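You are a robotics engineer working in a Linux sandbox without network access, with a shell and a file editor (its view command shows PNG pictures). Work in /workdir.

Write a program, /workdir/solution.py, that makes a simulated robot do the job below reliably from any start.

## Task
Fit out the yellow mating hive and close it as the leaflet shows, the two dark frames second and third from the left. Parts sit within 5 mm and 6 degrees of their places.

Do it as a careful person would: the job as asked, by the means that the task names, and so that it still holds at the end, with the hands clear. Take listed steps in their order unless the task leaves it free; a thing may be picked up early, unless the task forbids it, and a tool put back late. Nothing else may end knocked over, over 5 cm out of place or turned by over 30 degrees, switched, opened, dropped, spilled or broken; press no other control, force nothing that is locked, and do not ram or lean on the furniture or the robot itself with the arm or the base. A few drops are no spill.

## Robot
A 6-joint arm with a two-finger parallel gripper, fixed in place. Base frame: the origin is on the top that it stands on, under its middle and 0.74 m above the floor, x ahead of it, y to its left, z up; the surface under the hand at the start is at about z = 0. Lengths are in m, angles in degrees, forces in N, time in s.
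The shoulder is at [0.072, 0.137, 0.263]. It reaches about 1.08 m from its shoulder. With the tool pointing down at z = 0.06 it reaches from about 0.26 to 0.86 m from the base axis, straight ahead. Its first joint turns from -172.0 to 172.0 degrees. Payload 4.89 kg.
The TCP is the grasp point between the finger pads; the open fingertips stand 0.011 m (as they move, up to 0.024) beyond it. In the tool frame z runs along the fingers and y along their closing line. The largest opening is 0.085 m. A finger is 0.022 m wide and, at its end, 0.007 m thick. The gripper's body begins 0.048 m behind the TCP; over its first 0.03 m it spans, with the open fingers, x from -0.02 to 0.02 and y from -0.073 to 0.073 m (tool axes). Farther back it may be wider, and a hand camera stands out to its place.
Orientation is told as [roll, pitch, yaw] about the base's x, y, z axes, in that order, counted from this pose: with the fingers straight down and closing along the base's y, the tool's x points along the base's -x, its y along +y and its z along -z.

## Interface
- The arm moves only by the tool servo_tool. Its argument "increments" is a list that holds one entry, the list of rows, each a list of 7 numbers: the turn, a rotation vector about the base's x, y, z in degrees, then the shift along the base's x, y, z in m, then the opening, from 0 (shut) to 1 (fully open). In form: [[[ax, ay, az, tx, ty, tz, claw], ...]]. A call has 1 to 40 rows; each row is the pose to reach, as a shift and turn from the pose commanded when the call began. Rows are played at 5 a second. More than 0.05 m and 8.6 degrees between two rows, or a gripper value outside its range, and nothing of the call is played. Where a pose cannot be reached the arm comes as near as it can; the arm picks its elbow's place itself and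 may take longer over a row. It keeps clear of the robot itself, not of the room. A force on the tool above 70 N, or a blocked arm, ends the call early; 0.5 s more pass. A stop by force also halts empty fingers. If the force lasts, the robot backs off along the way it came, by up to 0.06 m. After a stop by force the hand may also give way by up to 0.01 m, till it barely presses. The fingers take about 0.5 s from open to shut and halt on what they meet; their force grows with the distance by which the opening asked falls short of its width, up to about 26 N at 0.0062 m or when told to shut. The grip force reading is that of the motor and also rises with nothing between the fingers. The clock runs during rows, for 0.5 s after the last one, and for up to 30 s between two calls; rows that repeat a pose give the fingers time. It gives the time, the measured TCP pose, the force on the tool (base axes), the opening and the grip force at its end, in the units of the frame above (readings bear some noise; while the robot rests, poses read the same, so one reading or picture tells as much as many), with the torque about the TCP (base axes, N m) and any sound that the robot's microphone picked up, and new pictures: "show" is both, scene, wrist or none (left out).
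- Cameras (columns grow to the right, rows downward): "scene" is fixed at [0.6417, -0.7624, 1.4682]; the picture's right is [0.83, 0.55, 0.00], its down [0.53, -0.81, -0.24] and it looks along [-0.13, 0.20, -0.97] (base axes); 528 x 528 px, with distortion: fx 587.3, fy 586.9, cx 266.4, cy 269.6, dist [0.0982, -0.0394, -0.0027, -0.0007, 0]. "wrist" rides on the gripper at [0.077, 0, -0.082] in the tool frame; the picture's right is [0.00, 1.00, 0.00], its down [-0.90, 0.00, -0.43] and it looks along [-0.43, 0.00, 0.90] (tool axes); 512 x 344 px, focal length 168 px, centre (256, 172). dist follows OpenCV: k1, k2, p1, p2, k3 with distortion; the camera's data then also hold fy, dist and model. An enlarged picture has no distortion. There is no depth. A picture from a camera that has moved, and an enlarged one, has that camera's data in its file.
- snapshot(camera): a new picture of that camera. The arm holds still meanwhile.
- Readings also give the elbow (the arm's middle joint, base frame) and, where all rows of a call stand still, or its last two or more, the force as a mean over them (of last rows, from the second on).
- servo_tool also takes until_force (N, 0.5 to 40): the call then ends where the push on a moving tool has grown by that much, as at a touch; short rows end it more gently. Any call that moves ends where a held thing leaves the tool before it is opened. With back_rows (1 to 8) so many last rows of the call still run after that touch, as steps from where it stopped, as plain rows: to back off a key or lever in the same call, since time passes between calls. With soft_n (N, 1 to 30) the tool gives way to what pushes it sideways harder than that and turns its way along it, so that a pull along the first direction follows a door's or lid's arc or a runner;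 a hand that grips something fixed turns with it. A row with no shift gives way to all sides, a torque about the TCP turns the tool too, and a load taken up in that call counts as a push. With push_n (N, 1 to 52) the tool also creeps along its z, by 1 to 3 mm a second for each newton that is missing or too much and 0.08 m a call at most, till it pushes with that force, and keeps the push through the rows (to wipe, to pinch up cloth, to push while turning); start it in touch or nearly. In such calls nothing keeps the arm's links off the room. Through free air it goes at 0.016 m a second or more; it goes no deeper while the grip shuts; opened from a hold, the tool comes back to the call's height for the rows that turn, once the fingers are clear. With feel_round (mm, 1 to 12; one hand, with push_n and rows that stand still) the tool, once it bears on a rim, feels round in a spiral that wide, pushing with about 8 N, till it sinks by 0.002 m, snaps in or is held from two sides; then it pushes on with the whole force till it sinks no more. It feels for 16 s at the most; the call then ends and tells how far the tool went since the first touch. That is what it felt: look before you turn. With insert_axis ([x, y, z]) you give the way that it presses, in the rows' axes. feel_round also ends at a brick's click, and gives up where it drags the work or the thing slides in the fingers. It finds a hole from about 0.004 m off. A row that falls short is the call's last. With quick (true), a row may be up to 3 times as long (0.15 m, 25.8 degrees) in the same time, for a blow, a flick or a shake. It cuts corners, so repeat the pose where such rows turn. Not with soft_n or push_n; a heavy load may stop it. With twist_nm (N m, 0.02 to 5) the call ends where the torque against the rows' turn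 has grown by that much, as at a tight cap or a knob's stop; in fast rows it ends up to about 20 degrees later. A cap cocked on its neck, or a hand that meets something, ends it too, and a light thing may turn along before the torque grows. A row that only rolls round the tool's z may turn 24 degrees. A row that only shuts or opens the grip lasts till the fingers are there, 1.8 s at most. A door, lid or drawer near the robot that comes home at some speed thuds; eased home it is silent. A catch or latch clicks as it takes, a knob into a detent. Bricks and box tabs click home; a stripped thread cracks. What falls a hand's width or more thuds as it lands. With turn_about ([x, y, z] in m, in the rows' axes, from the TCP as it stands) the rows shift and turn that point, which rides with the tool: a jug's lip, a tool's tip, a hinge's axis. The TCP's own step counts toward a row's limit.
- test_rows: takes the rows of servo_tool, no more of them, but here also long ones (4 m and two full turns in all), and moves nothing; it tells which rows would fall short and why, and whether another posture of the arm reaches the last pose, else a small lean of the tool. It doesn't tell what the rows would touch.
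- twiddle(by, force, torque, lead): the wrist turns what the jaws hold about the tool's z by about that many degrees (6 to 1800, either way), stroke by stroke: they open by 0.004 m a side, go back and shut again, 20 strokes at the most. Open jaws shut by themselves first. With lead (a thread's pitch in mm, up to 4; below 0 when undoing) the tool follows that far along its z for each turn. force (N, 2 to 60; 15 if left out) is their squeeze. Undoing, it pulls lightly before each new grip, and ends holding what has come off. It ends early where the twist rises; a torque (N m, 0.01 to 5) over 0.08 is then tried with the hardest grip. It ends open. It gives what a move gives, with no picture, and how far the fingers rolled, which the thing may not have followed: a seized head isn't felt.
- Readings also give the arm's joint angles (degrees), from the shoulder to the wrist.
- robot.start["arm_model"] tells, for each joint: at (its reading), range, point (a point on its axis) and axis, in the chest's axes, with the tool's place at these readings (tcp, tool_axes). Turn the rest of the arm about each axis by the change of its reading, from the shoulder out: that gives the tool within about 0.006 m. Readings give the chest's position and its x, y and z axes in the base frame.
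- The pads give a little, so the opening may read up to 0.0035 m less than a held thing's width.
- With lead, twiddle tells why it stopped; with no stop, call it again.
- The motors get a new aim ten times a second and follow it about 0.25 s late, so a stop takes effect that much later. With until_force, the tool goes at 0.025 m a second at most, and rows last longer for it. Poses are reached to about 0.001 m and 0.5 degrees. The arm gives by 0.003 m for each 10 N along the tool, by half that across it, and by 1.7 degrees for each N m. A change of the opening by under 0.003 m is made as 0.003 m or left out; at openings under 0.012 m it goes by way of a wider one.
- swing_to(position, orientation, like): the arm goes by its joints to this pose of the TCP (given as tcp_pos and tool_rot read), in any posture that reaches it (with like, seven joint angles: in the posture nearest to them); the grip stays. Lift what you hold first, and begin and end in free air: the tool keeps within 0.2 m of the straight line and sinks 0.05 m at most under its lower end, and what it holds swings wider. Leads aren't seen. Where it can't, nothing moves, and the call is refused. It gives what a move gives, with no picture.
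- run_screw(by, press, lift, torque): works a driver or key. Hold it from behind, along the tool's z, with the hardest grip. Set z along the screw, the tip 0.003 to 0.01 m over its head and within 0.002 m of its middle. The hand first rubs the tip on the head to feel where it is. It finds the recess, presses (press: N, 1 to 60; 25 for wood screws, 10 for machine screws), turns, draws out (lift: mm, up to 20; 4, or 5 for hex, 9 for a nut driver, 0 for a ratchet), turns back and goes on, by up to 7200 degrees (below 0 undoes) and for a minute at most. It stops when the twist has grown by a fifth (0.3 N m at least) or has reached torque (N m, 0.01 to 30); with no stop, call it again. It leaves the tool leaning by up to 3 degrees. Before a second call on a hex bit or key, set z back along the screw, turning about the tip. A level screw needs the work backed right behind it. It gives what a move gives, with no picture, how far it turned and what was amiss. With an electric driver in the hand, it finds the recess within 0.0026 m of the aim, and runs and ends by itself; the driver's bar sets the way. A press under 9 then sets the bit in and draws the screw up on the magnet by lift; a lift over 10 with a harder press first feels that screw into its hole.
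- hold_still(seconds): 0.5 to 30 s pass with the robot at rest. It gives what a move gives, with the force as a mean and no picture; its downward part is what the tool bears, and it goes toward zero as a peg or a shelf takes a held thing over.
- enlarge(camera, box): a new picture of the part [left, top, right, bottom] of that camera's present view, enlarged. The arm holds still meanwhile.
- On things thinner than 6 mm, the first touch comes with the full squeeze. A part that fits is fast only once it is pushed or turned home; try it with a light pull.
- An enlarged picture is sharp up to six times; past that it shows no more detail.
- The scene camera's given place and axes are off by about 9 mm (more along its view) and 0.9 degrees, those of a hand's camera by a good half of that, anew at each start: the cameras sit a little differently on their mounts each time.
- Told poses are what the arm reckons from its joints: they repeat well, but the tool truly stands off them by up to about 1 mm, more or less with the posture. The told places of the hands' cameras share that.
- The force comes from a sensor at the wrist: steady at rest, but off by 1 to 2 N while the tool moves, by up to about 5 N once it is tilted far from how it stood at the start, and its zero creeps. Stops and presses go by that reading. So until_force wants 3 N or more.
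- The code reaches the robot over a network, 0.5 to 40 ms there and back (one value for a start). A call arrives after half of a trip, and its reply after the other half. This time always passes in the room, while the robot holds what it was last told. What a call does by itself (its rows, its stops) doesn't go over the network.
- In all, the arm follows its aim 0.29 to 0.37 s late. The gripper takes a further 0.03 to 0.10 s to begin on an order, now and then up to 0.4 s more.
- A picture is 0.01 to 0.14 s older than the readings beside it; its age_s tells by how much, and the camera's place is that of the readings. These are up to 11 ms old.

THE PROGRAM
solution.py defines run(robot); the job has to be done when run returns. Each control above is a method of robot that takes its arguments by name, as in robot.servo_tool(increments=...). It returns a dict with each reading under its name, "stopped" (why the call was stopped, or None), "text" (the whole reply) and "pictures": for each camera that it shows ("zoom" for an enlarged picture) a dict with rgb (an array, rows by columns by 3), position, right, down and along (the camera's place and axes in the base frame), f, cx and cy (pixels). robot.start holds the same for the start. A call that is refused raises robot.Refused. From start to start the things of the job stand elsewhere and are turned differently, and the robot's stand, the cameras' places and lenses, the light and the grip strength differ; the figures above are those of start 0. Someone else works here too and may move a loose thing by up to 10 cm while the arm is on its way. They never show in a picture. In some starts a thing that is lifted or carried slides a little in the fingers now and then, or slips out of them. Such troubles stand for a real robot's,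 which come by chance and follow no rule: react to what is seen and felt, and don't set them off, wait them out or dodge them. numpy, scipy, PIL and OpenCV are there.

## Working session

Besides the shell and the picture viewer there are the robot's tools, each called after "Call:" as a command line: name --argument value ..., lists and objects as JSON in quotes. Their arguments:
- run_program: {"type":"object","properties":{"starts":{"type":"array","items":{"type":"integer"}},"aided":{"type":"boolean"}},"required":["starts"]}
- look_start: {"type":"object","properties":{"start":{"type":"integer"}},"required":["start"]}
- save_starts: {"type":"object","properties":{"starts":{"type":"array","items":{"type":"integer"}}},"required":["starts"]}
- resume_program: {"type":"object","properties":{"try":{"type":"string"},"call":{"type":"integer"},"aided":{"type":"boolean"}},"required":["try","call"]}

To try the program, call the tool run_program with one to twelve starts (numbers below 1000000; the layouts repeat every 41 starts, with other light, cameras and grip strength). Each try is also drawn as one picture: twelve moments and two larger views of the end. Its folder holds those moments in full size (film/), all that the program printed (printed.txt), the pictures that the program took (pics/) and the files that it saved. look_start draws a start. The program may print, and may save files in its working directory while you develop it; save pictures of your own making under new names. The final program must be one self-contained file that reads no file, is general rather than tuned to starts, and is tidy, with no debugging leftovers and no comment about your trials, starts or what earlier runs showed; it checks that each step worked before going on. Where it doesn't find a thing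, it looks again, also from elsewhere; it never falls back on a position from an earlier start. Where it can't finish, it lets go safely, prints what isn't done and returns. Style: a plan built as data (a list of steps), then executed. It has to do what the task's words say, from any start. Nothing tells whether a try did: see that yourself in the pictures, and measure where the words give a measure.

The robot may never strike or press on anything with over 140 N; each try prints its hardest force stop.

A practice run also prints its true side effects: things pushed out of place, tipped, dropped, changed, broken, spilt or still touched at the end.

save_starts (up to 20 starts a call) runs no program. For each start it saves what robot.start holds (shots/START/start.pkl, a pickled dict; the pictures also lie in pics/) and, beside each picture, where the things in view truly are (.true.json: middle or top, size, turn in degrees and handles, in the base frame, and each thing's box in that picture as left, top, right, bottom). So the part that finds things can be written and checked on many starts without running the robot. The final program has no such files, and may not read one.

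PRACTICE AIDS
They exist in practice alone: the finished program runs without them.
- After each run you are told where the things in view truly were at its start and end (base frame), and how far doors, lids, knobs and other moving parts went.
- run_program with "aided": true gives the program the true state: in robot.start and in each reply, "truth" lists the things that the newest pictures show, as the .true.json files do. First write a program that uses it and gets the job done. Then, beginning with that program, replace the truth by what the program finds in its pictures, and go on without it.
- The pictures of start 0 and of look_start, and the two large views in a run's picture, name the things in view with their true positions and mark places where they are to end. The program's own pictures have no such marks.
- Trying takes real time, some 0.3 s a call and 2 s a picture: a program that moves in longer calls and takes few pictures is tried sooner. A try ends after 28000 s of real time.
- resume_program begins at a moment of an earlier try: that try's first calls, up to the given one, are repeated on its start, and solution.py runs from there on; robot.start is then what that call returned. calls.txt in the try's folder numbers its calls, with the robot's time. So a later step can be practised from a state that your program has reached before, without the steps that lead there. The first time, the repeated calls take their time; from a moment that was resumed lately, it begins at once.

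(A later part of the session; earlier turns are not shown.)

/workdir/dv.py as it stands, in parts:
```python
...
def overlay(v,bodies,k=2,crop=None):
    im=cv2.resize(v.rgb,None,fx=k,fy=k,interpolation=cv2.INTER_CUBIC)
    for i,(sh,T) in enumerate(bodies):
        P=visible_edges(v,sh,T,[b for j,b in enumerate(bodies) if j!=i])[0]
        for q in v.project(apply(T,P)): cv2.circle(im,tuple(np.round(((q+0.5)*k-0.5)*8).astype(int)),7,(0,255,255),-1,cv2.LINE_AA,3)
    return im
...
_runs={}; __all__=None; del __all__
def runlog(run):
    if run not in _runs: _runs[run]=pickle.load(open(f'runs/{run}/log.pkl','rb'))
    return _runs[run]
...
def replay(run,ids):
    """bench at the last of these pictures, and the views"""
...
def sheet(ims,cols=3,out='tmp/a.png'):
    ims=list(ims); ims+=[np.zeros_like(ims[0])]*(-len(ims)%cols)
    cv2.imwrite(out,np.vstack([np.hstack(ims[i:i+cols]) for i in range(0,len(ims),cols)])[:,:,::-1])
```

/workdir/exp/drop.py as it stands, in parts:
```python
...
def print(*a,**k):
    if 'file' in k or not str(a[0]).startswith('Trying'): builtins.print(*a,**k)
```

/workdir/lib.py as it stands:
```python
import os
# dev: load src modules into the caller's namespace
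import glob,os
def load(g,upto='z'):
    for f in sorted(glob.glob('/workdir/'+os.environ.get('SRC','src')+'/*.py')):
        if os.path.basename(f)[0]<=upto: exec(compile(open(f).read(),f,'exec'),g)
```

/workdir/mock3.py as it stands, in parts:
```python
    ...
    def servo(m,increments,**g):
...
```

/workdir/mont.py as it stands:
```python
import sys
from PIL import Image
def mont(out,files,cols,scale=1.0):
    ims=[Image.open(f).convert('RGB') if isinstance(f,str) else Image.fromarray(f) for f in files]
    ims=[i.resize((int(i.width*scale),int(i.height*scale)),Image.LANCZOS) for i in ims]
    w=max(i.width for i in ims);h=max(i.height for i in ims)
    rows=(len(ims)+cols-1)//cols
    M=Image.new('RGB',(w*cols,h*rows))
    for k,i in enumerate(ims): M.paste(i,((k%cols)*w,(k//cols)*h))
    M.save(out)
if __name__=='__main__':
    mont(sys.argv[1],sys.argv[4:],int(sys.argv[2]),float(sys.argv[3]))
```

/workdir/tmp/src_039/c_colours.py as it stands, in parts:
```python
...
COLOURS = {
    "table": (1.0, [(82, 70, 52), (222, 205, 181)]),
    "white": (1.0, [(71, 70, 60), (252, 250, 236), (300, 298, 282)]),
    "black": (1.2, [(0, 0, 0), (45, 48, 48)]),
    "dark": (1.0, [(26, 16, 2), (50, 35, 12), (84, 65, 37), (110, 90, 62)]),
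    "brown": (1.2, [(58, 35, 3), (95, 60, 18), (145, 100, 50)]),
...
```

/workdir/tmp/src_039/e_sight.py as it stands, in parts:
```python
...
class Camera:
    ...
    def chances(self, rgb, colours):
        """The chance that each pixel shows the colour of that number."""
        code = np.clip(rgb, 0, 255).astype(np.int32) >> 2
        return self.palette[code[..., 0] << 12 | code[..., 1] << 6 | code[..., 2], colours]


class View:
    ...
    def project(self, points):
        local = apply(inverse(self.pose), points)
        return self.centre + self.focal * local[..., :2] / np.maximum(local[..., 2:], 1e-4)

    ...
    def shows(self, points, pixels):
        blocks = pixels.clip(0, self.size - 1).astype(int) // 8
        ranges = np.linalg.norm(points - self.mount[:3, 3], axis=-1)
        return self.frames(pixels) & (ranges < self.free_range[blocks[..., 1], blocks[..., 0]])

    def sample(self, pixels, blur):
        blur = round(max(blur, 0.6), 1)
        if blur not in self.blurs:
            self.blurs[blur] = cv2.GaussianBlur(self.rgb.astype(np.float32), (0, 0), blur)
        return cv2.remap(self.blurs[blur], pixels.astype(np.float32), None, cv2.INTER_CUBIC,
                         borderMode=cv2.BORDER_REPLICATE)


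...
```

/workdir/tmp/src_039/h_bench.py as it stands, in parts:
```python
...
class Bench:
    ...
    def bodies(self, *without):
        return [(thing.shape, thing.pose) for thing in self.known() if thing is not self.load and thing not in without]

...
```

Call:
run_program --starts '[146,123,148,140,127,133]' --aided true

```text
start 146: the program ran to its end; ended at 3149 s after 1265 calls; force stops 0; side effects: none; picture: runs/041_start146/film.png
truly, at the start (base frame, m): mating hive body middle [0.637, -0.046, 0.059], turned -49.0 degrees; pale wax frame middle [0.254, -0.28, 0.06], turned 44.0 degrees; dark comb frame middle [0.382, -0.153, 0.06], turned 44.0 degrees; dark comb frame middle [0.286, -0.248, 0.06], turned 44.0 degrees; pale wax frame middle [0.35, -0.185, 0.06], turned 44.0 degrees; pale wax frame middle [0.414, -0.122, 0.06], turned 44.0 degrees; bee candy block middle [0.68, 0.198, 0.053], turned 14.0 degrees; bee candy block middle [0.85, 0.266, 0.053], turned 56.0 degrees; entrance slide middle [0.886, 0.221, 0.025], turned -54.0 degrees; hive feeder middle [0.742, 0.117, 0.056], turned -133.0 degrees; queen excluder middle [0.318, -0.216, 0.057], turned 44.0 degrees; crown board middle [0.913, 0.102, 0.019], turned 44.0 degrees; queen cage middle [0.844, 0.158, 0.037], turned 55.0 degrees; feed hole cork middle [0.906, 0.391, 0.011], turned 66.0 degrees; hive roof middle [0.391, -0.389, 0.039], turned -122.0 degrees; feeder board middle [0.845, 0.173, 0.027], turned 44.0 degrees
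truly, at the end (base frame, m): mating hive body middle [0.642, -0.05, 0.059], turned -50.0 degrees; pale wax frame middle [0.254, -0.28, 0.06], turned 45.0 degrees; dark comb frame middle [0.469, -0.03, 0.007], turned -161.0 degrees; dark comb frame middle [0.381, -0.153, 0.06], turned 44.0 degrees; pale wax frame middle [0.35, -0.186, 0.06], turned 44.0 degrees; pale wax frame middle [0.414, -0.123, 0.06], turned 45.0 degrees; bee candy block middle [0.697, -0.125, 0.063], turned -50.0 degrees; bee candy block middle [0.736, -0.091, 0.063], turned -50.0 degrees; entrance slide middle [0.573, -0.062, 0.039], turned -50.0 degrees; hive feeder middle [0.714, -0.107, 0.062], turned 130.0 degrees; queen excluder middle [0.694, -0.08, 0.065], turned -49.0 degrees; crown board middle [0.913, 0.102, 0.019], turned 44.0 degrees; queen cage middle [0.844, 0.158, 0.037], turned 55.0 degrees; feed hole cork middle [0.906, 0.391, 0.011], turned 66.0 degrees; hive roof middle [0.39, -0.389, 0.039], turned -122.0 degrees; frame board middle [0.396, -0.265, 0.049], turned 45.0 degrees
dark frame m FAILED the dark frame does not stay in its place
dark frame m FAILED the dark frame does not stay in its place
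Stopped: dev time cap. Not done: hang a pale frame first from the left; hang a pale frame fourth from the left; hang a pale frame fifth from the left; lay the crown board on, its big hole over the feeder; put the cork in the big hole; hang the queen cage in the small hole; put the roof on.
Stopped: dev time cap. Not done: take the hand clear.
calls 1267 pics 479 robot s 3149 real s 5214

start 123: the program ran to its end; ended at 1680 s after 588 calls; force stops 0; side effects: none; picture: runs/041_start123/film.png
truly, at the start (base frame, m): mating hive body middle [0.46, -0.33, 0.059], turned 0.0 degrees; pale wax frame middle [0.035, -0.322, 0.06], turned -5.0 degrees; dark comb frame middle [0.215, -0.337, 0.06], turned -5.0 degrees; dark comb frame middle [0.08, -0.326, 0.06], turned -5.0 degrees; pale wax frame middle [0.17, -0.334, 0.06], turned -5.0 degrees; pale wax frame middle [0.26, -0.341, 0.06], turned -5.0 degrees; bee candy block middle [0.842, -0.551, 0.053], turned 50.0 degrees; bee candy block middle [0.85, -0.267, 0.053], turned 89.0 degrees; entrance slide middle [0.859, -0.48, 0.014], turned 33.0 degrees; hive feeder middle [0.665, -0.348, 0.056], turned -157.0 degrees; queen excluder middle [0.125, -0.33, 0.057], turned -5.0 degrees; crown board middle [0.643, -0.524, 0.019], turned -161.0 degrees; queen cage middle [0.745, -0.295, 0.037], turned 34.0 degrees; feed hole cork middle [0.915, -0.357, 0.019], turned 179.0 degrees; hive roof middle [0.132, -0.506, 0.039], turned -5.0 degrees; mating hive leaflet middle [0.421, 0.024, 0.133], turned -12.0 degrees
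truly, at the end (base frame, m): mating hive body middle [0.464, -0.33, 0.059], turned 0.0 degrees; pale wax frame middle [0.035, -0.322, 0.06], turned -5.0 degrees; dark comb frame middle [0.398, -0.31, 0.068], turned 0.0 degrees; dark comb frame middle [0.194, -0.336, 0.112], turned -1.0 degrees; pale wax frame middle [0.17, -0.334, 0.06], turned -5.0 degrees; pale wax frame middle [0.259, -0.341, 0.06], turned -5.0 degrees; bee candy block middle [0.554, -0.285, 0.063], turned 0.0 degrees; bee candy block middle [0.554, -0.337, 0.063], turned 0.0 degrees; entrance slide middle [0.429, -0.39, 0.039], turned 0.0 degrees; hive feeder middle [0.553, -0.311, 0.062], turned 180.0 degrees; queen excluder middle [0.52, -0.311, 0.065], turned 0.0 degrees; crown board middle [0.643, -0.524, 0.019], turned -161.0 degrees; queen cage middle [0.745, -0.295, 0.037], turned 34.0 degrees; feed hole cork middle [0.915, -0.357, 0.019], turned 179.0 degrees; hive roof middle [0.132, -0.506, 0.039], turned -5.0 degrees
dark frame m FAILED no way was found to take the dark frame
pale frame m FAILED no way was found to take the dark frame
pale frame m FAILED no way was found to take the dark frame
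pale frame m FAILED no way was found to take the dark frame
Stopped: dev stop. Not done: lay the crown board on, its big hole over the feeder; put the cork in the big hole; hang the queen cage in the small hole; put the roof on.
calls 588 pics 249 robot s 1680 real s 3097

start 148: the program ran to its end; ended at 2839 s after 1068 calls; force stops 0; side effects: nuc excluder on the floor; picture: runs/041_start148/film.png
truly, at the start (base frame, m): mating hive body middle [0.564, 0.024, 0.059], turned -74.0 degrees; pale wax frame middle [0.253, -0.287, 0.06], turned 48.0 degrees; dark comb frame middle [0.374, -0.153, 0.06], turned 48.0 degrees; dark comb frame middle [0.283, -0.253, 0.06], turned 48.0 degrees; pale wax frame middle [0.343, -0.187, 0.06], turned 48.0 degrees; pale wax frame middle [0.404, -0.12, 0.06], turned 48.0 degrees; bee candy block middle [0.716, 0.248, 0.053], turned 113.0 degrees; bee candy block middle [0.824, 0.146, 0.053], turned -47.0 degrees; entrance slide middle [0.858, 0.206, 0.024], turned -131.0 degrees; hive feeder middle [0.729, 0.145, 0.056], turned -127.0 degrees; queen excluder middle [0.313, -0.22, 0.057], turned 48.0 degrees; crown board middle [0.914, 0.111, 0.019], turned 45.0 degrees; queen cage middle [0.761, 0.273, 0.037], turned 83.0 degrees; feed hole cork middle [0.921, 0.382, 0.011], turned 137.0 degrees; hive roof middle [0.458, -0.321, 0.039], turned 48.0 degrees; mating hive leaflet middle [0.336, 0.287, 0.133], turned 52.0 degrees
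truly, at the end (base frame, m): mating hive body middle [0.565, 0.022, 0.059], turned -74.0 degrees; pale wax frame middle [0.252, -0.287, 0.06], turned 48.0 degrees; dark comb frame middle [0.373, -0.153, 0.06], turned 48.0 degrees; dark comb frame middle [0.283, -0.254, 0.06], turned 48.0 degrees; pale wax frame middle [0.343, -0.187, 0.06], turned 48.0 degrees; pale wax frame middle [0.403, -0.12, 0.06], turned 48.0 degrees; bee candy block middle [0.583, -0.066, 0.063], turned 107.0 degrees; bee candy block middle [0.633, -0.051, 0.063], turned -74.0 degrees; entrance slide middle [0.498, 0.039, 0.038], turned -74.0 degrees; hive feeder middle [0.608, -0.058, 0.062], turned -74.0 degrees; queen excluder middle [0.586, -0.498, -0.736], turned -50.0 degrees; crown board middle [0.914, 0.111, 0.019], turned 45.0 degrees; queen cage middle [0.761, 0.273, 0.037], turned 83.0 degrees; feed hole cork middle [0.921, 0.382, 0.011], turned 137.0 degrees; hive roof middle [0.457, -0.321, 0.039], turned 48.0 degrees; frame board middle [0.394, -0.264, 0.049], turned 48.0 degrees
excluder m FAILED the excluder was not found
dark frame m FAILED the excluder was not found
dark frame h FAILED the excluder was not found
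pale frame h FAILED the excluder was not found
Stopped: dev time cap. Not done: hang a pale frame fourth from the left; hang a pale frame fifth from the left; lay the crown board on, its big hole over the feeder; put the cork in the big hole; hang the queen cage in the small hole; put the roof on.
Stopped: dev time cap. Not done: put the leaflet back; take the hand clear.
calls 1070 pics 472 robot s 2839 real s 5204

start 140: the program ran to its end; ended at 2887 s after 1172 calls; force stops 0; side effects: none; picture: runs/041_start140/film.png
truly, at the start (base frame, m): mating hive body middle [0.595, -0.09, 0.059], turned 60.0 degrees; pale wax frame middle [0.22, -0.323, 0.06], turned 46.0 degrees; dark comb frame middle [0.345, -0.193, 0.06], turned 46.0 degrees; dark comb frame middle [0.251, -0.291, 0.06], turned 46.0 degrees; pale wax frame middle [0.314, -0.226, 0.06], turned 46.0 degrees; pale wax frame middle [0.376, -0.161, 0.06], turned 46.0 degrees; bee candy block middle [0.805, 0.129, 0.053], turned 141.0 degrees; bee candy block middle [0.805, 0.238, 0.053], turned 143.0 degrees; entrance slide middle [0.695, 0.201, 0.014], turned -86.0 degrees; hive feeder middle [0.651, 0.127, 0.056], turned -120.0 degrees; queen excluder middle [0.283, -0.258, 0.057], turned 46.0 degrees; crown board middle [0.879, 0.076, 0.019], turned 45.0 degrees; queen cage middle [0.777, 0.285, 0.037], turned 28.0 degrees; feed hole cork middle [0.753, 0.376, 0.011], turned -37.0 degrees; hive roof middle [0.424, -0.363, 0.039], turned 46.0 degrees; blue t-shirt middle [0.553, 0.587, 0.037], its own corners (two of the hem, then the upper outer ends) [[0.595, 0.607, 0.005], [0.559, 0.565, 0.005], [0.496, 0.504, 0.005], [0.548, 0.656, 0.005]], the middle of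 its top edge [0.53, 0.567, 0.061], 19% lying open
truly, at the end (base frame, m): mating hive body middle [0.596, -0.088, 0.059], turned 60.0 degrees; pale wax frame middle [0.349, -0.194, 0.06], turned 46.0 degrees; dark comb frame middle [0.354, -0.05, 0.011], turned 67.0 degrees; dark comb frame middle [0.253, -0.289, 0.06], turned 46.0 degrees; pale wax frame middle [0.317, -0.226, 0.06], turned 46.0 degrees; pale wax frame middle [0.378, -0.16, 0.06], turned 46.0 degrees; bee candy block middle [0.646, -0.015, 0.063], turned 59.0 degrees; bee candy block middle [0.599, 0.01, 0.063], turned 59.0 degrees; entrance slide middle [0.63, -0.148, 0.039], turned 60.0 degrees; hive feeder middle [0.625, -0.002, 0.062], turned -121.0 degrees; queen excluder middle [0.608, -0.031, 0.065], turned 60.0 degrees; crown board middle [0.879, 0.076, 0.019], turned 45.0 degrees; queen cage middle [0.777, 0.285, 0.037], turned 28.0 degrees; feed hole cork middle [0.753, 0.376, 0.011], turned -37.0 degrees; hive roof middle [0.425, -0.363, 0.039], turned 46.0 degrees; frame board middle [0.364, -0.303, 0.049], turned 46.0 degrees
dark frame m FAILED the pale frame would not go into its place
Stopped: dev time cap. Not done: hang a dark frame third from the left; hang a pale frame first from the left; hang a pale frame fourth from the left; hang a pale frame fifth from the left; lay the crown board on, its big hole over the feeder; put the cork in the big hole; hang the queen cage in the small hole; put the roof on.
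Stopped: dev time cap. Not done: put the leaflet back; take the hand clear.
calls 1174 pics 355 robot s 2887 real s 5201

start 127: the program ran to its end; ended at 3129 s after 1256 calls; force stops 0; side effects: none; picture: runs/041_start127/film.png
truly, at the start (base frame, m): mating hive body middle [0.633, -0.046, 0.059], turned 62.0 degrees; pale wax frame middle [0.24, -0.287, 0.06], turned 43.0 degrees; dark comb frame middle [0.373, -0.165, 0.06], turned 43.0 degrees; dark comb frame middle [0.273, -0.257, 0.06], turned 43.0 degrees; pale wax frame middle [0.339, -0.196, 0.06], turned 43.0 degrees; pale wax frame middle [0.406, -0.135, 0.06], turned 43.0 degrees; bee candy block middle [0.764, 0.26, 0.053], turned 23.0 degrees; bee candy block middle [0.788, 0.181, 0.053], turned 45.0 degrees; entrance slide middle [0.815, 0.3, 0.033], turned -41.0 degrees; hive feeder middle [0.713, 0.157, 0.056], turned 45.0 degrees; queen excluder middle [0.306, -0.226, 0.057], turned 43.0 degrees; crown board middle [0.921, 0.106, 0.019], turned 45.0 degrees; queen cage middle [0.809, 0.125, 0.037], turned 78.0 degrees; feed hole cork middle [0.733, 0.333, 0.011], turned -78.0 degrees; hive roof middle [0.441, -0.34, 0.039], turned 43.0 degrees; mating hive leaflet middle [0.321, 0.291, 0.133], turned 35.0 degrees
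truly, at the end (base frame, m): mating hive body middle [0.634, -0.044, 0.059], turned 62.0 degrees; pale wax frame middle [0.241, -0.288, 0.06], turned 43.0 degrees; dark comb frame middle [0.602, -0.067, 0.063], turned 121.0 degrees; dark comb frame middle [0.372, -0.166, 0.06], turned 42.0 degrees; pale wax frame middle [0.34, -0.196, 0.06], turned 43.0 degrees; pale wax frame middle [0.406, -0.136, 0.06], turned 43.0 degrees; bee candy block middle [0.639, 0.057, 0.063], turned 61.0 degrees; bee candy block middle [0.684, 0.032, 0.063], turned 61.0 degrees; entrance slide middle [0.67, -0.103, 0.038], turned 62.0 degrees; hive feeder middle [0.661, 0.044, 0.062], turned 62.0 degrees; queen excluder middle [0.645, 0.014, 0.065], turned -118.0 degrees; crown board middle [0.921, 0.106, 0.019], turned 45.0 degrees; queen cage middle [0.809, 0.125, 0.037], turned 78.0 degrees; feed hole cork middle [0.733, 0.333, 0.011], turned -78.0 degrees; hive roof middle [0.441, -0.34, 0.039], turned 43.0 degrees; frame board middle [0.384, -0.278, 0.049], turned 43.0 degrees
dark frame m FAILED the dark frame does not stay in its place
dark frame m FAILED the dark frame does not stay in its place
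Stopped: dev time cap. Not done: hang a pale frame first from the left; hang a pale frame fourth from the left; hang a pale frame fifth from the left; lay the crown board on, its big hole over the feeder; put the cork in the big hole; hang the queen cage in the small hole; put the roof on.
Stopped: dev time cap. Not done: put down what is still held; put the leaflet back; take the hand clear.
calls 1258 pics 473 robot s 3129 real s 5201

start 133: the program ran to its end; ended at 1872 s after 771 calls; force stops 0; side effects: none; picture: runs/041_start133/film.png
truly, at the start (base frame, m): mating hive body middle [0.615, -0.034, 0.059], turned 133.0 degrees; pale wax frame middle [0.253, -0.29, 0.06], turned 48.0 degrees; dark comb frame middle [0.373, -0.156, 0.06], turned 48.0 degrees; dark comb frame middle [0.283, -0.256, 0.06], turned 48.0 degrees; pale wax frame middle [0.343, -0.189, 0.06], turned 48.0 degrees; pale wax frame middle [0.403, -0.122, 0.06], turned 48.0 degrees; bee candy block middle [0.845, 0.272, 0.053], turned 152.0 degrees; bee candy block middle [0.782, 0.187, 0.053], turned 45.0 degrees; entrance slide middle [0.868, 0.221, 0.032], turned 45.0 degrees; hive feeder middle [0.666, 0.173, 0.056], turned 103.0 degrees; queen excluder middle [0.313, -0.223, 0.057], turned 48.0 degrees; crown board middle [0.939, 0.151, 0.019], turned -138.0 degrees; queen cage middle [0.767, 0.309, 0.037], turned -4.0 degrees; feed hole cork middle [0.844, 0.346, 0.019], turned 24.0 degrees; hive roof middle [0.458, -0.323, 0.039], turned 48.0 degrees; feeder board middle [0.845, 0.18, 0.027], turned 45.0 degrees
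truly, at the end (base frame, m): mating hive body middle [0.612, -0.032, 0.059], turned 133.0 degrees; pale wax frame middle [0.253, -0.29, 0.06], turned 48.0 degrees; dark comb frame middle [0.373, -0.156, 0.06], turned 48.0 degrees; dark comb frame middle [0.283, -0.256, 0.06], turned 48.0 degrees; pale wax frame middle [0.343, -0.189, 0.06], turned 48.0 degrees; pale wax frame middle [0.403, -0.122, 0.06], turned 48.0 degrees; bee candy block middle [0.557, 0.038, 0.063], turned 133.0 degrees; bee candy block middle [0.518, 0.001, 0.063], turned -47.0 degrees; hive feeder middle [0.538, 0.02, 0.062], turned 133.0 degrees; queen excluder middle [0.547, -0.169, 0.036], turned 48.0 degrees; crown board middle [0.939, 0.152, 0.019], turned -138.0 degrees; queen cage middle [0.767, 0.309, 0.037], turned -4.0 degrees; feed hole cork middle [0.844, 0.347, 0.019], turned 24.0 degrees; hive roof middle [0.458, -0.323, 0.039], turned 48.0 degrees
excluder m FAILED no way was found to take the excluder
dark frame m FAILED no way was found to take the excluder
dark frame h FAILED no way was found to take the excluder
pale frame m FAILED no way was found to take the excluder
pale frame m FAILED no way was found to take the excluder
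pale frame m FAILED no way was found to take the excluder
Stopped: dev stop. Not done: lay the crown board on, its big hole over the feeder; put the cork in the big hole; hang the queen cage in the small hole; put the roof on.
calls 771 pics 347 robot s 1872 real s 3507
```

```bash
cd /workdir; cat > ev2.sh <<'EOF'
# ev2.sh RUN: drops, transfers, troubles
for r in "$@"; do echo "== $r"; grep -E 'DROP|RESULT|TROUBLE|transfer|heard|sits_well' runs/$r/log.txt | awk '/DROP/{f=1} f' | grep -v 'dropped on purpose' | sed -e 's/  */ /g' -e 's/servo.*heard/heard/' -e 's/ width/ w/; s/ open [0-9.]* rise [0-9]*//' | cut -d' ' -f2,5- | cut -c1-130 | head -${N:-24}; done
EOF
N=22 bash ev2.sh 041_start146 041_start123 041_start140 041_start127; N=8 bash ev2.sh 041_start148 041_start133
```

```text
== 041_start146
169 DROP excluder m from [447 -219 200]
193 transfer excluder to None REST cost 5.6 lean 31,69 w 12.0 drop 2 grip [-19.7 70.9 88.0] 7s
225 transfer excluder to hive final cost 7.3 lean 31,11 w 12.0 drop 0 grip [-0.0 -22.1 107.5] 9s
255 sits_well excluder True q [1.57] off [1.8] 0.3 err[0.4 -0.3 -0.9] dyaw -0.4 tilt 0.0/0.0
255 RESULT excluder m ok calls 98 270s
259 transfer dark frame to hive final cost 0.4 lean 12,11 w 16.0 drop 0 grip [-0.0 2.9 101.4] 0s
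266 heard: thud
267 DROP dark frame m from [569 -42 179]
314 transfer pale frame to None REST cost 0.3 lean 11,11 w 16.0 drop 0 grip [-0.0 2.9 101.4] 9s
406 TROUBLE the dark frame was not found
461 transfer pale frame to None REST cost 0.7 lean 11,12 w 16.0 drop 0 grip [0.0 -2.9 101.4] 11s
494 transfer pale frame to None REST cost 1.0 lean 0,0 w 16.0 drop 0 grip [-0.0 0.0 101.7] 7s
529 transfer pale frame to None REST cost 1.3 lean 12,11 w 16.0 drop 0 grip [-0.0 2.9 101.4] 8s
564 transfer pale frame to None REST cost 1.3 lean 21,22 w 16.0 drop 0 grip [0.0 -5.1 100.7] 8s
597 transfer pale frame to None REST cost 1.7 lean 12,12 w 16.0 drop 0 grip [0.0 -2.9 101.4] 8s
630 transfer pale frame to None REST cost 2.0 lean 0,0 w 16.0 drop 0 grip [-0.0 0.0 101.7] 7s
664 transfer pale frame to None REST cost 2.1 lean 31,32 w 16.0 drop 0 grip [0.0 -7.3 99.6] 13s
697 transfer pale frame to None REST cost 2.3 lean 12,11 w 16.0 drop 0 grip [-0.0 2.9 101.4] 14s
749 transfer dark frame to None REST cost 2.2 lean 0,0 w 16.0 drop 0 grip [-0.0 0.0 104.7] 12s
765 RESULT dark frame m FAILED the dark frame does not stay in its place calls 510 2258s
789 transfer pale frame to None REST cost 0.3 lean 12,11 w 16.0 drop 0 grip [-0.0 2.9 101.4] 7s
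801 heard: thud
== 041_start123
169 DROP excluder h from [520 -312 164]
182 sits_well excluder True q [1.14] off [0.7] 0.4 err[0.6 -0.4 -1.0] dyaw 0.6 tilt 0.2/0.0
182 RESULT excluder h ok calls 25 59s
186 transfer dark frame to hive final cost 0.4 lean 12,11 w 16.0 drop 0 grip [-0.0 2.9 101.4] 0s
193 heard: thud
194 DROP dark frame h from [398 -313 167]
214 sits_well dark frame True q [1.13] off [2.1] 0.1 err[0.4 0.1 -0.7] dyaw 0.2 tilt 0.0/0.0
214 RESULT dark frame h ok calls 32 71s
218 transfer dark frame to hive final cost 4.1 lean 32,32 w 16.0 drop 0 grip [0.0 -7.3 99.6] 0s
226 DROP dark frame m from [194 -358 194]
268 TROUBLE no way was found to take the dark frame
284 TROUBLE no way was found to take the dark frame
301 TROUBLE no way was found to take the dark frame
318 TROUBLE no way was found to take the dark frame
318 RESULT dark frame m FAILED no way was found to take the dark frame calls 104 513s
326 TROUBLE no way was found to take the dark frame
347 TROUBLE no way was found to take the dark frame
368 TROUBLE no way was found to take the dark frame
390 TROUBLE no way was found to take the dark frame
390 RESULT pale frame m FAILED no way was found to take the dark frame calls 72 536s
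402 TROUBLE no way was found to take the dark frame
428 TROUBLE no way was found to take the dark frame
== 041_start140
194 DROP excluder h from [609 -29 165]
207 sits_well excluder True q [1.54] off [1.2] 0.2 err[0.7 0.4 -0.3] dyaw -0.0 tilt 0.1/0.0
207 RESULT excluder h ok calls 27 67s
212 transfer dark frame to hive final cost 0.4 lean 11,11 w 16.0 drop 0 grip [0.0 -2.9 101.4] 0s
221 DROP dark frame m from [440 -182 206]
252 transfer pale frame to None REST cost 0.4 lean 13,13 w 16.0 drop 0 grip [-0.0 2.9 101.4] 15s
301 TROUBLE the pale frame would not go into its place
326 transfer pale frame to None REST cost 0.6 lean 11,12 w 16.0 drop 0 grip [0.0 -2.9 101.4] 6s
377 TROUBLE the pale frame would not go into its place
401 transfer pale frame to None REST cost 1.1 lean 0,4 w 16.0 drop 0 grip [-0.0 0.0 101.7] 8s
454 TROUBLE the pale frame would not go into its place
466 TROUBLE the pale frame would not go into its place
478 TROUBLE the pale frame would not go into its place
503 transfer pale frame to None REST cost 1.2 lean 19,22 w 16.0 drop 0 grip [0.0 -5.1 100.7] 7s
555 TROUBLE the pale frame would not go into its place
563 TROUBLE the pale frame would not go into its place
575 TROUBLE the pale frame would not go into its place
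585 RESULT dark frame m FAILED the pale frame would not go into its place calls 378 1680s
593 transfer pale frame to None REST cost 1.0 lean 0,0 w 16.0 drop 0 grip [-0.0 0.0 101.7] 6s
605 heard: thud
606 DROP pale frame m from [314 -225 159]
628 transfer pale frame to None REST cost 1.1 lean 11,11 w 16.0 drop 0 grip [0.0 -2.9 101.4] 9s
== 041_start127
166 DROP excluder h from [645 13 164]
182 transfer excluder to hive final cost 5.0 lean 20,22 w 12.0 drop 4 grip [-0.0 6.3 109.6] 2s
196 sits_well excluder True q [1.44] off [1.7] 0.1 err[1.1 -1.2 -0.5] dyaw -0.2 tilt 0.2/0.0
196 RESULT excluder h ok calls 42 128s
201 transfer dark frame to hive final cost 0.4 lean 12,12 w 16.0 drop 0 grip [-0.0 2.9 101.4] 0s
210 DROP dark frame m from [543 -121 203]
286 TROUBLE the dark frame was not found
303 transfer pale frame to None REST cost 0.3 lean 12,12 w 16.0 drop 0 grip [-0.0 2.9 101.4] 12s
355 transfer pale frame to None REST cost 0.7 lean 11,11 w 16.0 drop 0 grip [0.0 -2.9 101.4] 13s
388 transfer dark frame to None REST cost 5.9 lean 0,0 w 16.0 drop 0 grip [-0.0 25.0 106.7] 9s
451 TROUBLE no way was found to take the dark frame
499 transfer pale frame to None REST cost 0.3 lean 12,12 w 16.0 drop 0 grip [-0.0 2.9 101.4] 4s
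532 transfer pale frame to None REST cost 0.3 lean 12,12 w 16.0 drop 0 grip [-0.0 2.9 101.4] 6s
566 transfer pale frame to None REST cost 0.8 lean 22,22 w 16.0 drop 0 grip [-0.0 5.1 100.7] 4s
600 transfer pale frame to None REST cost 1.0 lean 0,0 w 16.0 drop 0 grip [-0.0 0.0 101.7] 7s
635 transfer pale frame to None REST cost 1.3 lean 11,11 w 16.0 drop 0 grip [0.0 -2.9 101.4] 7s
669 transfer pale frame to None REST cost 1.3 lean 12,12 w 16.0 drop 0 grip [-0.0 2.9 101.4] 8s
687 RESULT dark frame m FAILED the dark frame does not stay in its place calls 491 2169s
695 transfer pale frame to None REST cost 1.8 lean 21,21 w 16.0 drop 0 grip [0.0 -5.1 100.7] 7s
706 heard: thud
707 DROP pale frame m from [407 -137 158]
730 transfer pale frame to None REST cost 1.8 lean 22,22 w 16.0 drop 0 grip [-0.0 5.1 100.7] 8s
== 041_start148
153 DROP excluder m from [423 -192 187]
193 TROUBLE the excluder was not found
234 TROUBLE the excluder was not found
274 TROUBLE the excluder was not found
314 TROUBLE the excluder was not found
314 RESULT excluder m FAILED the excluder was not found calls 173 602s
345 TROUBLE the excluder was not found
388 TROUBLE the excluder was not found
== 041_start133
164 DROP excluder m from [428 -166 183]
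194 TROUBLE no way was found to take the excluder
212 TROUBLE no way was found to take the excluder
228 TROUBLE no way was found to take the excluder
246 TROUBLE no way was found to take the excluder
246 RESULT excluder m FAILED no way was found to take the excluder calls 94 352s
254 TROUBLE no way was found to take the excluder
275 TROUBLE no way was found to take the excluder
```

```bash
cd /workdir && f(){ echo "== $1"; awk -v a=$2 -v b=$3 '$1>=a && $1<=b' runs/$1/log.txt | grep -E 'recognise (dark|pale|excl)' | sed 's/  */ /g' | cut -d' ' -f2,6- | cut -c1-150 | head -${4:-7}; }; f 041_start146 267 320 9; f 041_start123 226 270; f 041_start140 221 255; f 041_start127 210 303 10; f 041_start133 164 195
```

```text
== 041_start146
279 dark frame [97, 98] False q [0.02 0.54 0.47 0.47] [569 -42 61] err[100.4 -12.0 53.8] dyaw -86.6 tilt 0.9/88.0 6s
286 dark frame [99, 100, 101] False q [0.02 0.49 0.46 0.40] [569 -42 61] err[100.4 -12.0 53.8] dyaw -86.6 tilt 0.9/88.0 10s
292 dark frame [102, 103, 104] True q [0.06 0.87 0.77 0.77] [299 -242 64] err[12.9 5.6 4.4] dyaw 0.1 tilt 3.1/0.0 8s
298 dark frame [105, 106, 107] False q [0.22 1.00 1.00 0.87] [299 -242 64] err[12.9 5.6 4.4] dyaw 0.1 tilt 3.1/0.0 7s
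306 dark frame [108, 109, 110, 111] True q [0.71 1.12 1.10 0.95] [286 -249 59] err[0.1 -0.8 -1.0] dyaw 0.4 tilt 0.0/0.0 12s
314 dark frame [112, 113, 114, 115] True q [1.04] [286 -248 60] err[-0.3 -0.1 -0.4] dyaw 0.6 tilt 0.0/0.0 0s
318 pale frame [116, 117] True q [1.18 1.14] [254 -280 61] err[0.2 0.3 0.5] dyaw 0.6 tilt 0.0/0.0 0s
320 pale frame [118] True q [1.56] [254 -279 60] err[-0.5 0.5 0.3] dyaw 0.5 tilt 0.0/0.0 0s
== 041_start123
241 pale frame [83, 84, 85] True q [1.26] [260 -341 60] err[1.0 -0.4 -0.4] dyaw 0.2 tilt 0.1/0.0 0s
241 pale frame [83, 84, 85] True q [0.64 1.31 1.31 1.31] [170 -334 59] err[-0.4 0.4 -0.7] dyaw 0.0 tilt 0.7/0.0 13s
245 dark frame [86, 87] True q [0.34 0.56 0.47 0.47] [223 -329 62] err[28.7 7.0 -49.7] dyaw 20.6 tilt 177.4/42.0 8s
249 dark frame [88, 89] False q [0.41 0.79 0.45 0.44] [223 -329 62] err[28.7 7.0 -49.7] dyaw 20.6 tilt 177.4/42.0 13s
255 dark frame [90, 91, 92] True q [0.23 1.13 1.12 1.12] [382 -309 78] err[-16.3 0.9 10.1] dyaw 0.5 tilt 10.1/0.0 8s
262 dark frame [93, 94, 95] True q [0.62 0.97 0.97 0.97] [399 -310 67] err[0.6 0.3 -1.0] dyaw 0.3 tilt 0.0/0.0 14s
268 dark frame [96, 97, 98] True q [0.65 0.96 0.84 0.81] [399 -310 67] err[0.5 -0.1 -0.9] dyaw 0.3 tilt 0.0/0.0 8s
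== 041_start140
236 pale frame [84, 85, 86] True q [1.21] [315 -224 60] err[0.8 0.5 0.3] dyaw 0.1 tilt 0.3/0.0 0s
236 pale frame [84, 85, 86] True q [1.16] [377 -160 60] err[-0.0 0.3 0.0] dyaw 0.2 tilt 0.2/0.0 0s
240 dark frame [87, 88] False q [0.19 0.32 0.32 0.30] [440 -182 60] err(old)[95.2 11.0 0.1] dyaw 6.7 tilt 0.1/0.0 10s
246 dark frame [89, 90, 91] True q [0.21 1.11 1.10 1.10] [265 -288 70] err[13.1 2.0 9.6] dyaw 0.8 tilt 0.0/0.0 14s
252 dark frame [92, 93, 94] True q [0.71 1.35 1.35 1.35] [252 -290 60] err[0.2 0.5 -0.3] dyaw 0.1 tilt 0.0/0.0 11s
== 041_start127
225 pale frame [76, 77, 78] True q [1.03] [406 -136 60] err[-0.2 -1.0 0.5] dyaw 0.0 tilt 0.1/0.0 0s
229 dark frame [79, 80] False q [0.03 0.47 0.40 0.33] [543 -121 60] err[-59.1 -54.0 -2.7] dyaw -63.1 tilt 0.4/82.0 10s
236 dark frame [81, 82, 83] True q [0.03 0.78 0.72 0.71] [379 -161 73] err(old)[6.4 3.7 12.6] dyaw -0.3 tilt 177.9/0.0 14s
242 dark frame [84, 85, 86] True q [0.09 1.08 1.06 1.04] [290 -243 80] err[17.4 14.1 19.6] dyaw 74.2 tilt 91.8/0.0 12s
249 dark frame [87, 88, 89] False q [0.11 1.08 1.08 1.07] [290 -243 80] err[17.4 14.1 19.6] dyaw 74.2 tilt 91.8/0.0 9s
255 dark frame [90, 91, 92] True q [0.68 1.16 1.16 0.88] [274 -259 44] err[0.9 -2.2 -15.6] dyaw -13.1 tilt 52.8/0.0 14s
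261 dark frame [93, 94, 95] False q [0.28 1.14 1.13 1.13] [274 -259 44] err[0.9 -2.2 -15.6] dyaw -13.1 tilt 52.8/0.0 9s
269 dark frame [96, 97, 98, 99] True q [0.69 1.01 0.97 0.97] [280 -248 43] err[6.8 8.9 -17.3] dyaw -14.9 tilt 46.8/0.0 7s
277 dark frame [100, 101, 102, 103] True q [0.23 1.28 1.28 1.27] [297 -237 79] err[24.3 19.6 19.4] dyaw 0.1 tilt 55.9/0.0 10s
286 dark frame [104, 105, 106, 107] False q [0.47 1.14 1.14 1.13] [297 -237 79] err[24.3 19.6 19.4] dyaw 0.1 tilt 55.9/0.0 17s
== 041_start133
178 pale frame [62, 63, 64] True q [1.15 1.13] [343 -190 60] err[-0.1 -1.0 0.2] dyaw 0.5 tilt 0.0/0.0 0s
178 pale frame [62, 63, 64] True q [1.44 1.45] [403 -123 60] err[-0.5 -0.9 -0.0] dyaw 0.3 tilt 0.0/0.0 0s
178 dark frame [62, 63, 64] True q [1.31] [372 -157 60] err[-0.6 -0.7 -0.3] dyaw -0.1 tilt 0.2/0.0 0s
182 excluder [65, 66] False q [0.02 0.41 0.38 0.38] [428 -166 58] err[-118.7 3.2 21.5] dyaw 37.4 tilt 0.7/96.0 6s
188 excluder [67, 68, 69] True q [0.06 0.72 0.68 0.64] [547 -169 35] err[0.1 -0.5 -1.1] dyaw -0.2 tilt 95.2/96.0 6s
194 excluder [70, 71, 72] True q [0.80 0.70 0.42 0.38] [546 -171 34] err[-1.0 -2.0 -2.4] dyaw 0.3 tilt 96.1/96.0 9s
```

```bash
cd /workdir && cat > vw2.py <<'EOF'
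# vw2.py RUN:id[o] ... : contact sheet across runs
from dv import *
import dv
ims=[]; mp=dv.make_palette
for a in sys.argv[1:]:
    r,i=a.split(':'); dv.make_palette=lambda g:None
    b,V=replay(r,[int(i.rstrip('o'))]); v=V[0]; im=v.rgb.copy()
    if i.endswith('o'): im=cv2.resize(overlay(v,b.bodies(),2),tuple(v.size),interpolation=cv2.INTER_AREA)
    im=cv2.resize(im,(448,301)); cv2.putText(im,a[4:],(4,16),0,0.55,(255,0,255),2); ims.append(im)
    if len(dv._runs)>1: dv._runs.pop(next(iter(dv._runs)))
sheet(ims,3 if len(ims)!=4 else 2)
EOF
python vw2.py 041_start146:97 041_start146:100 041_start123:87 041_start140:87 041_start140:90 041_start127:79 041_start127:82 041_start133:70 041_start133:71
```

```text
(no output)
```

View /workdir/tmp/a.png

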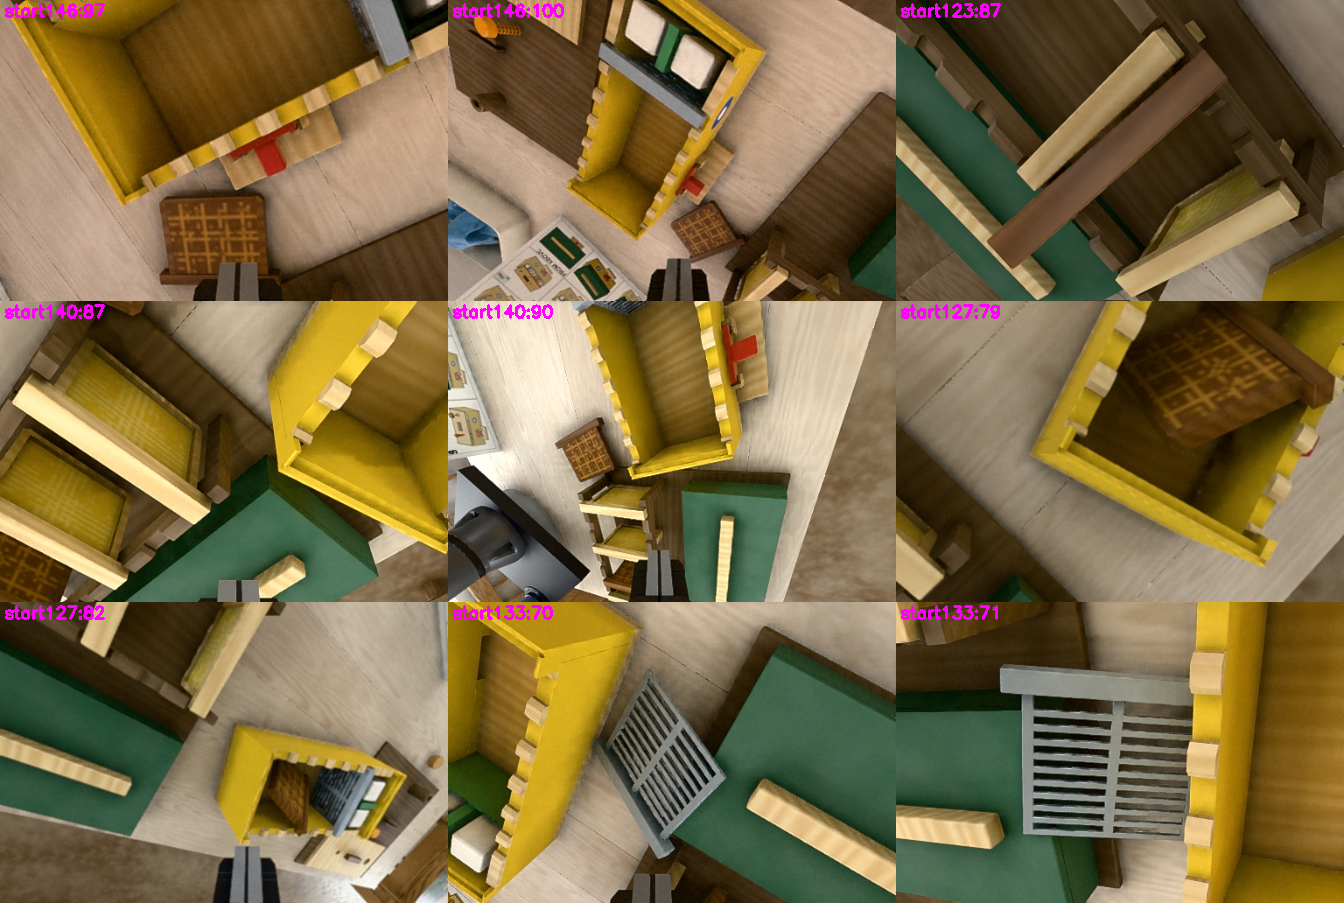

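```bash
cd /workdir && cat t48.py; cat > t64.py <<'EOF'
from dv import *
import dv
for r,ids,c in (('041_start146',[97,98,99,100],(0.469,-0.03,0.007)),('041_start140',[89,90,91],(0.354,-0.05,0.011)),('041_start127',[79,80,82],(0.602,-0.067,0.063))):
    b,V=replay(r,ids); g=runlog(r)[0][ids[0]]['state']['gains']
    for v in V:
        P=np.array(c)+np.random.default_rng(0).uniform(-1,1,(300,3))*[0.022,0.022,0]+[0,0,0.006]; px=v.project(P); ok=v.shows(P,px)
        if ok.sum()<50: continue
        rgb=v.sample(px[ok][None],0.7)[0]; o=np.argsort(rgb[:,0]); n=len(o)
        ch=[b.camera.chances(rgb,k).mean() for k in range(len(COLOURS))]
        print(r,v.id,[tuple(int(x) for x in (rgb[o[int(n*q)-8:int(n*q)+8]].mean(0)*g)) for q in (0.12,0.5,0.88)],{list(COLOURS)[k]:round(float(ch[k]),2) for k in np.argsort(ch)[::-1][:3]})
    dv._runs.clear()
EOF
python t64.py
```

```text
# judge() qualities on logged looks; argv: src dir, scale, runs
import sys,os; SRC=sys.argv[1]; os.environ['SRC']=SRC
from dv import *
import dv
K=float(sys.argv[2]); Q={}
for r in sys.argv[3:]:
    def rp(ids):
        b,V=replay(r,ids)
        for v in V: v.rgb=np.clip(v.rgb*K+0.5,0,255).astype(np.uint8)
        return b,V
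    mp=dv.make_palette; dv.make_palette=lambda g:None
    n=int(re.search(r'recognise hive \[(\d+),',open(f'runs/{r}/log.txt').read().split('take stock')[1]).group(1))
    b,V=rp(list(range(8))+list(range(n,n+4))); dv.make_palette=mp; t0=time.time(); b.camera.balance(V); pal=b.camera.palette; dt=time.time()-t0; dv.make_palette=lambda g:None
    q={}
    for l in open(f'runs/{r}/log.txt').read().split('STEP 3')[1].split('\n'):
        m=re.search(r' recognise (.*?) \[([\d, ]+)\] \w+ q \[.*?\] \[(.*?)\]',l)
        if not m: continue
        b,V=rp([int(x) for x in m.group(2).split(',')]); b.camera.palette=pal
        mid=np.array(m.group(3).split(),float)*MM; t=min([t for t in b.known() if t.name==m.group(1)],key=lambda t:np.linalg.norm(t.middle-mid))
        if np.linalg.norm(t.middle-mid)>0.004 or t.seat is not None: continue
        q.setdefault(t.name,[]).append(judge(b,t,t.pose,V,0.005).quality)
    dv.make_palette=mp; dv._runs.clear()
    print('%-12s'%r,' '.join('%s %.2f/%.2f'%(k.replace('entrance ','').replace('queen ','')[:4],np.mean(v),np.min(v)) for k,v in sorted(q.items())),'%.1fs'%dt,flush=True)
041_start146 97 [(90, 54, 15), (108, 69, 20), (135, 92, 34)] {'orange': 0.7, 'brown': 0.59, 'cork': 0.15}/workdir/t64.py:10: RuntimeWarning: Mean of empty slice.
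  print(r,v.id,[tuple(int(x) for x in (rgb[o[int(n*q)-8:int(n*q)+8]].mean(0)*g)) for q in (0.12,0.5,0.88)],{list(COLOURS)[k]:round(float(ch[k]),2) for k in np.argsort(ch)[::-1][:3]})
numpy/_core/_methods.py:136: RuntimeWarning: invalid value encountered in divide
  ret = um.true_divide(
Traceback (most recent call last):
  File "/workdir/t64.py", line 10, in <module>
    print(r,v.id,[tuple(int(x) for x in (rgb[o[int(n*q)-8:int(n*q)+8]].mean(0)*g)) for q in (0.12,0.5,0.88)],{list(COLOURS)[k]:round(float(ch[k]),2) for k in np.argsort(ch)[::-1][:3]})
                  ~~~~~^^^^^^^^^^^^^^^^^^^^^^^^^^^^^^^^^^^^^^^^^^^^^^^^^^^^^^^^^^^
  File "/workdir/t64.py", line 10, in <genexpr>
    print(r,v.id,[tuple(int(x) for x in (rgb[o[int(n*q)-8:int(n*q)+8]].mean(0)*g)) for q in (0.12,0.5,0.88)],{list(COLOURS)[k]:round(float(ch[k]),2) for k in np.argsort(ch)[::-1][:3]})
                        ~~~^^^
ValueError: cannot convert float NaN to integer
```

```bash
cd /workdir && sed -i 's/o\[int(n\*q)-8:int(n\*q)+8\]/o[max(0,int(n*q)-5):int(n*q)+5]/' t64.py && python t64.py 2>&1 | cut -c1-170; head -12 lib.py
```

```text
041_start146 97 [(90, 54, 15), (108, 69, 21), (135, 92, 34)] {'orange': 0.7, 'brown': 0.59, 'cork': 0.15}
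041_start146 98 [(89, 52, 3), (115, 72, 8), (136, 89, 17)] {'orange': 0.92, 'brown': 0.18, 'yellow': 0.06}
041_start146 99 [(100, 59, 2), (122, 77, 9), (147, 100, 25)] {'orange': 0.94, 'brown': 0.11, 'yellow': 0.06}
041_start146 100 [(95, 62, 29), (112, 74, 34), (132, 93, 50)] {'brown': 0.69, 'orange': 0.56, 'cork': 0.22}
041_start140 89 [(88, 57, 24), (107, 73, 33), (124, 89, 44)] {'brown': 0.68, 'orange': 0.58, 'cork': 0.28}
041_start140 90 [(91, 58, 19), (111, 75, 31), (130, 92, 42)] {'brown': 0.7, 'orange': 0.57, 'cork': 0.3}
041_start140 91 [(92, 56, 9), (112, 73, 16), (142, 99, 32)] {'orange': 0.84, 'brown': 0.36, 'pale': 0.17}
041_start127 79 [(50, 28, 0), (82, 50, 5), (112, 74, 14)] {'orange': 0.73, 'brown': 0.46, 'comb': 0.31}
041_start127 80 [(48, 35, 1), (94, 63, 26), (125, 86, 36)] {'orange': 0.5, 'brown': 0.48, 'pale': 0.4}
041_start127 82 [(60, 37, 3), (89, 57, 9), (111, 73, 18)] {'orange': 0.7, 'brown': 0.5, 'pale': 0.29}
import os
# dev: load src modules into the caller's namespace
import glob,os
def load(g,upto='z'):
    for f in sorted(glob.glob('/workdir/'+os.environ.get('SRC','src')+'/*.py')):
        if os.path.basename(f)[0]<=upto: exec(compile(open(f).read(),f,'exec'),g)
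```

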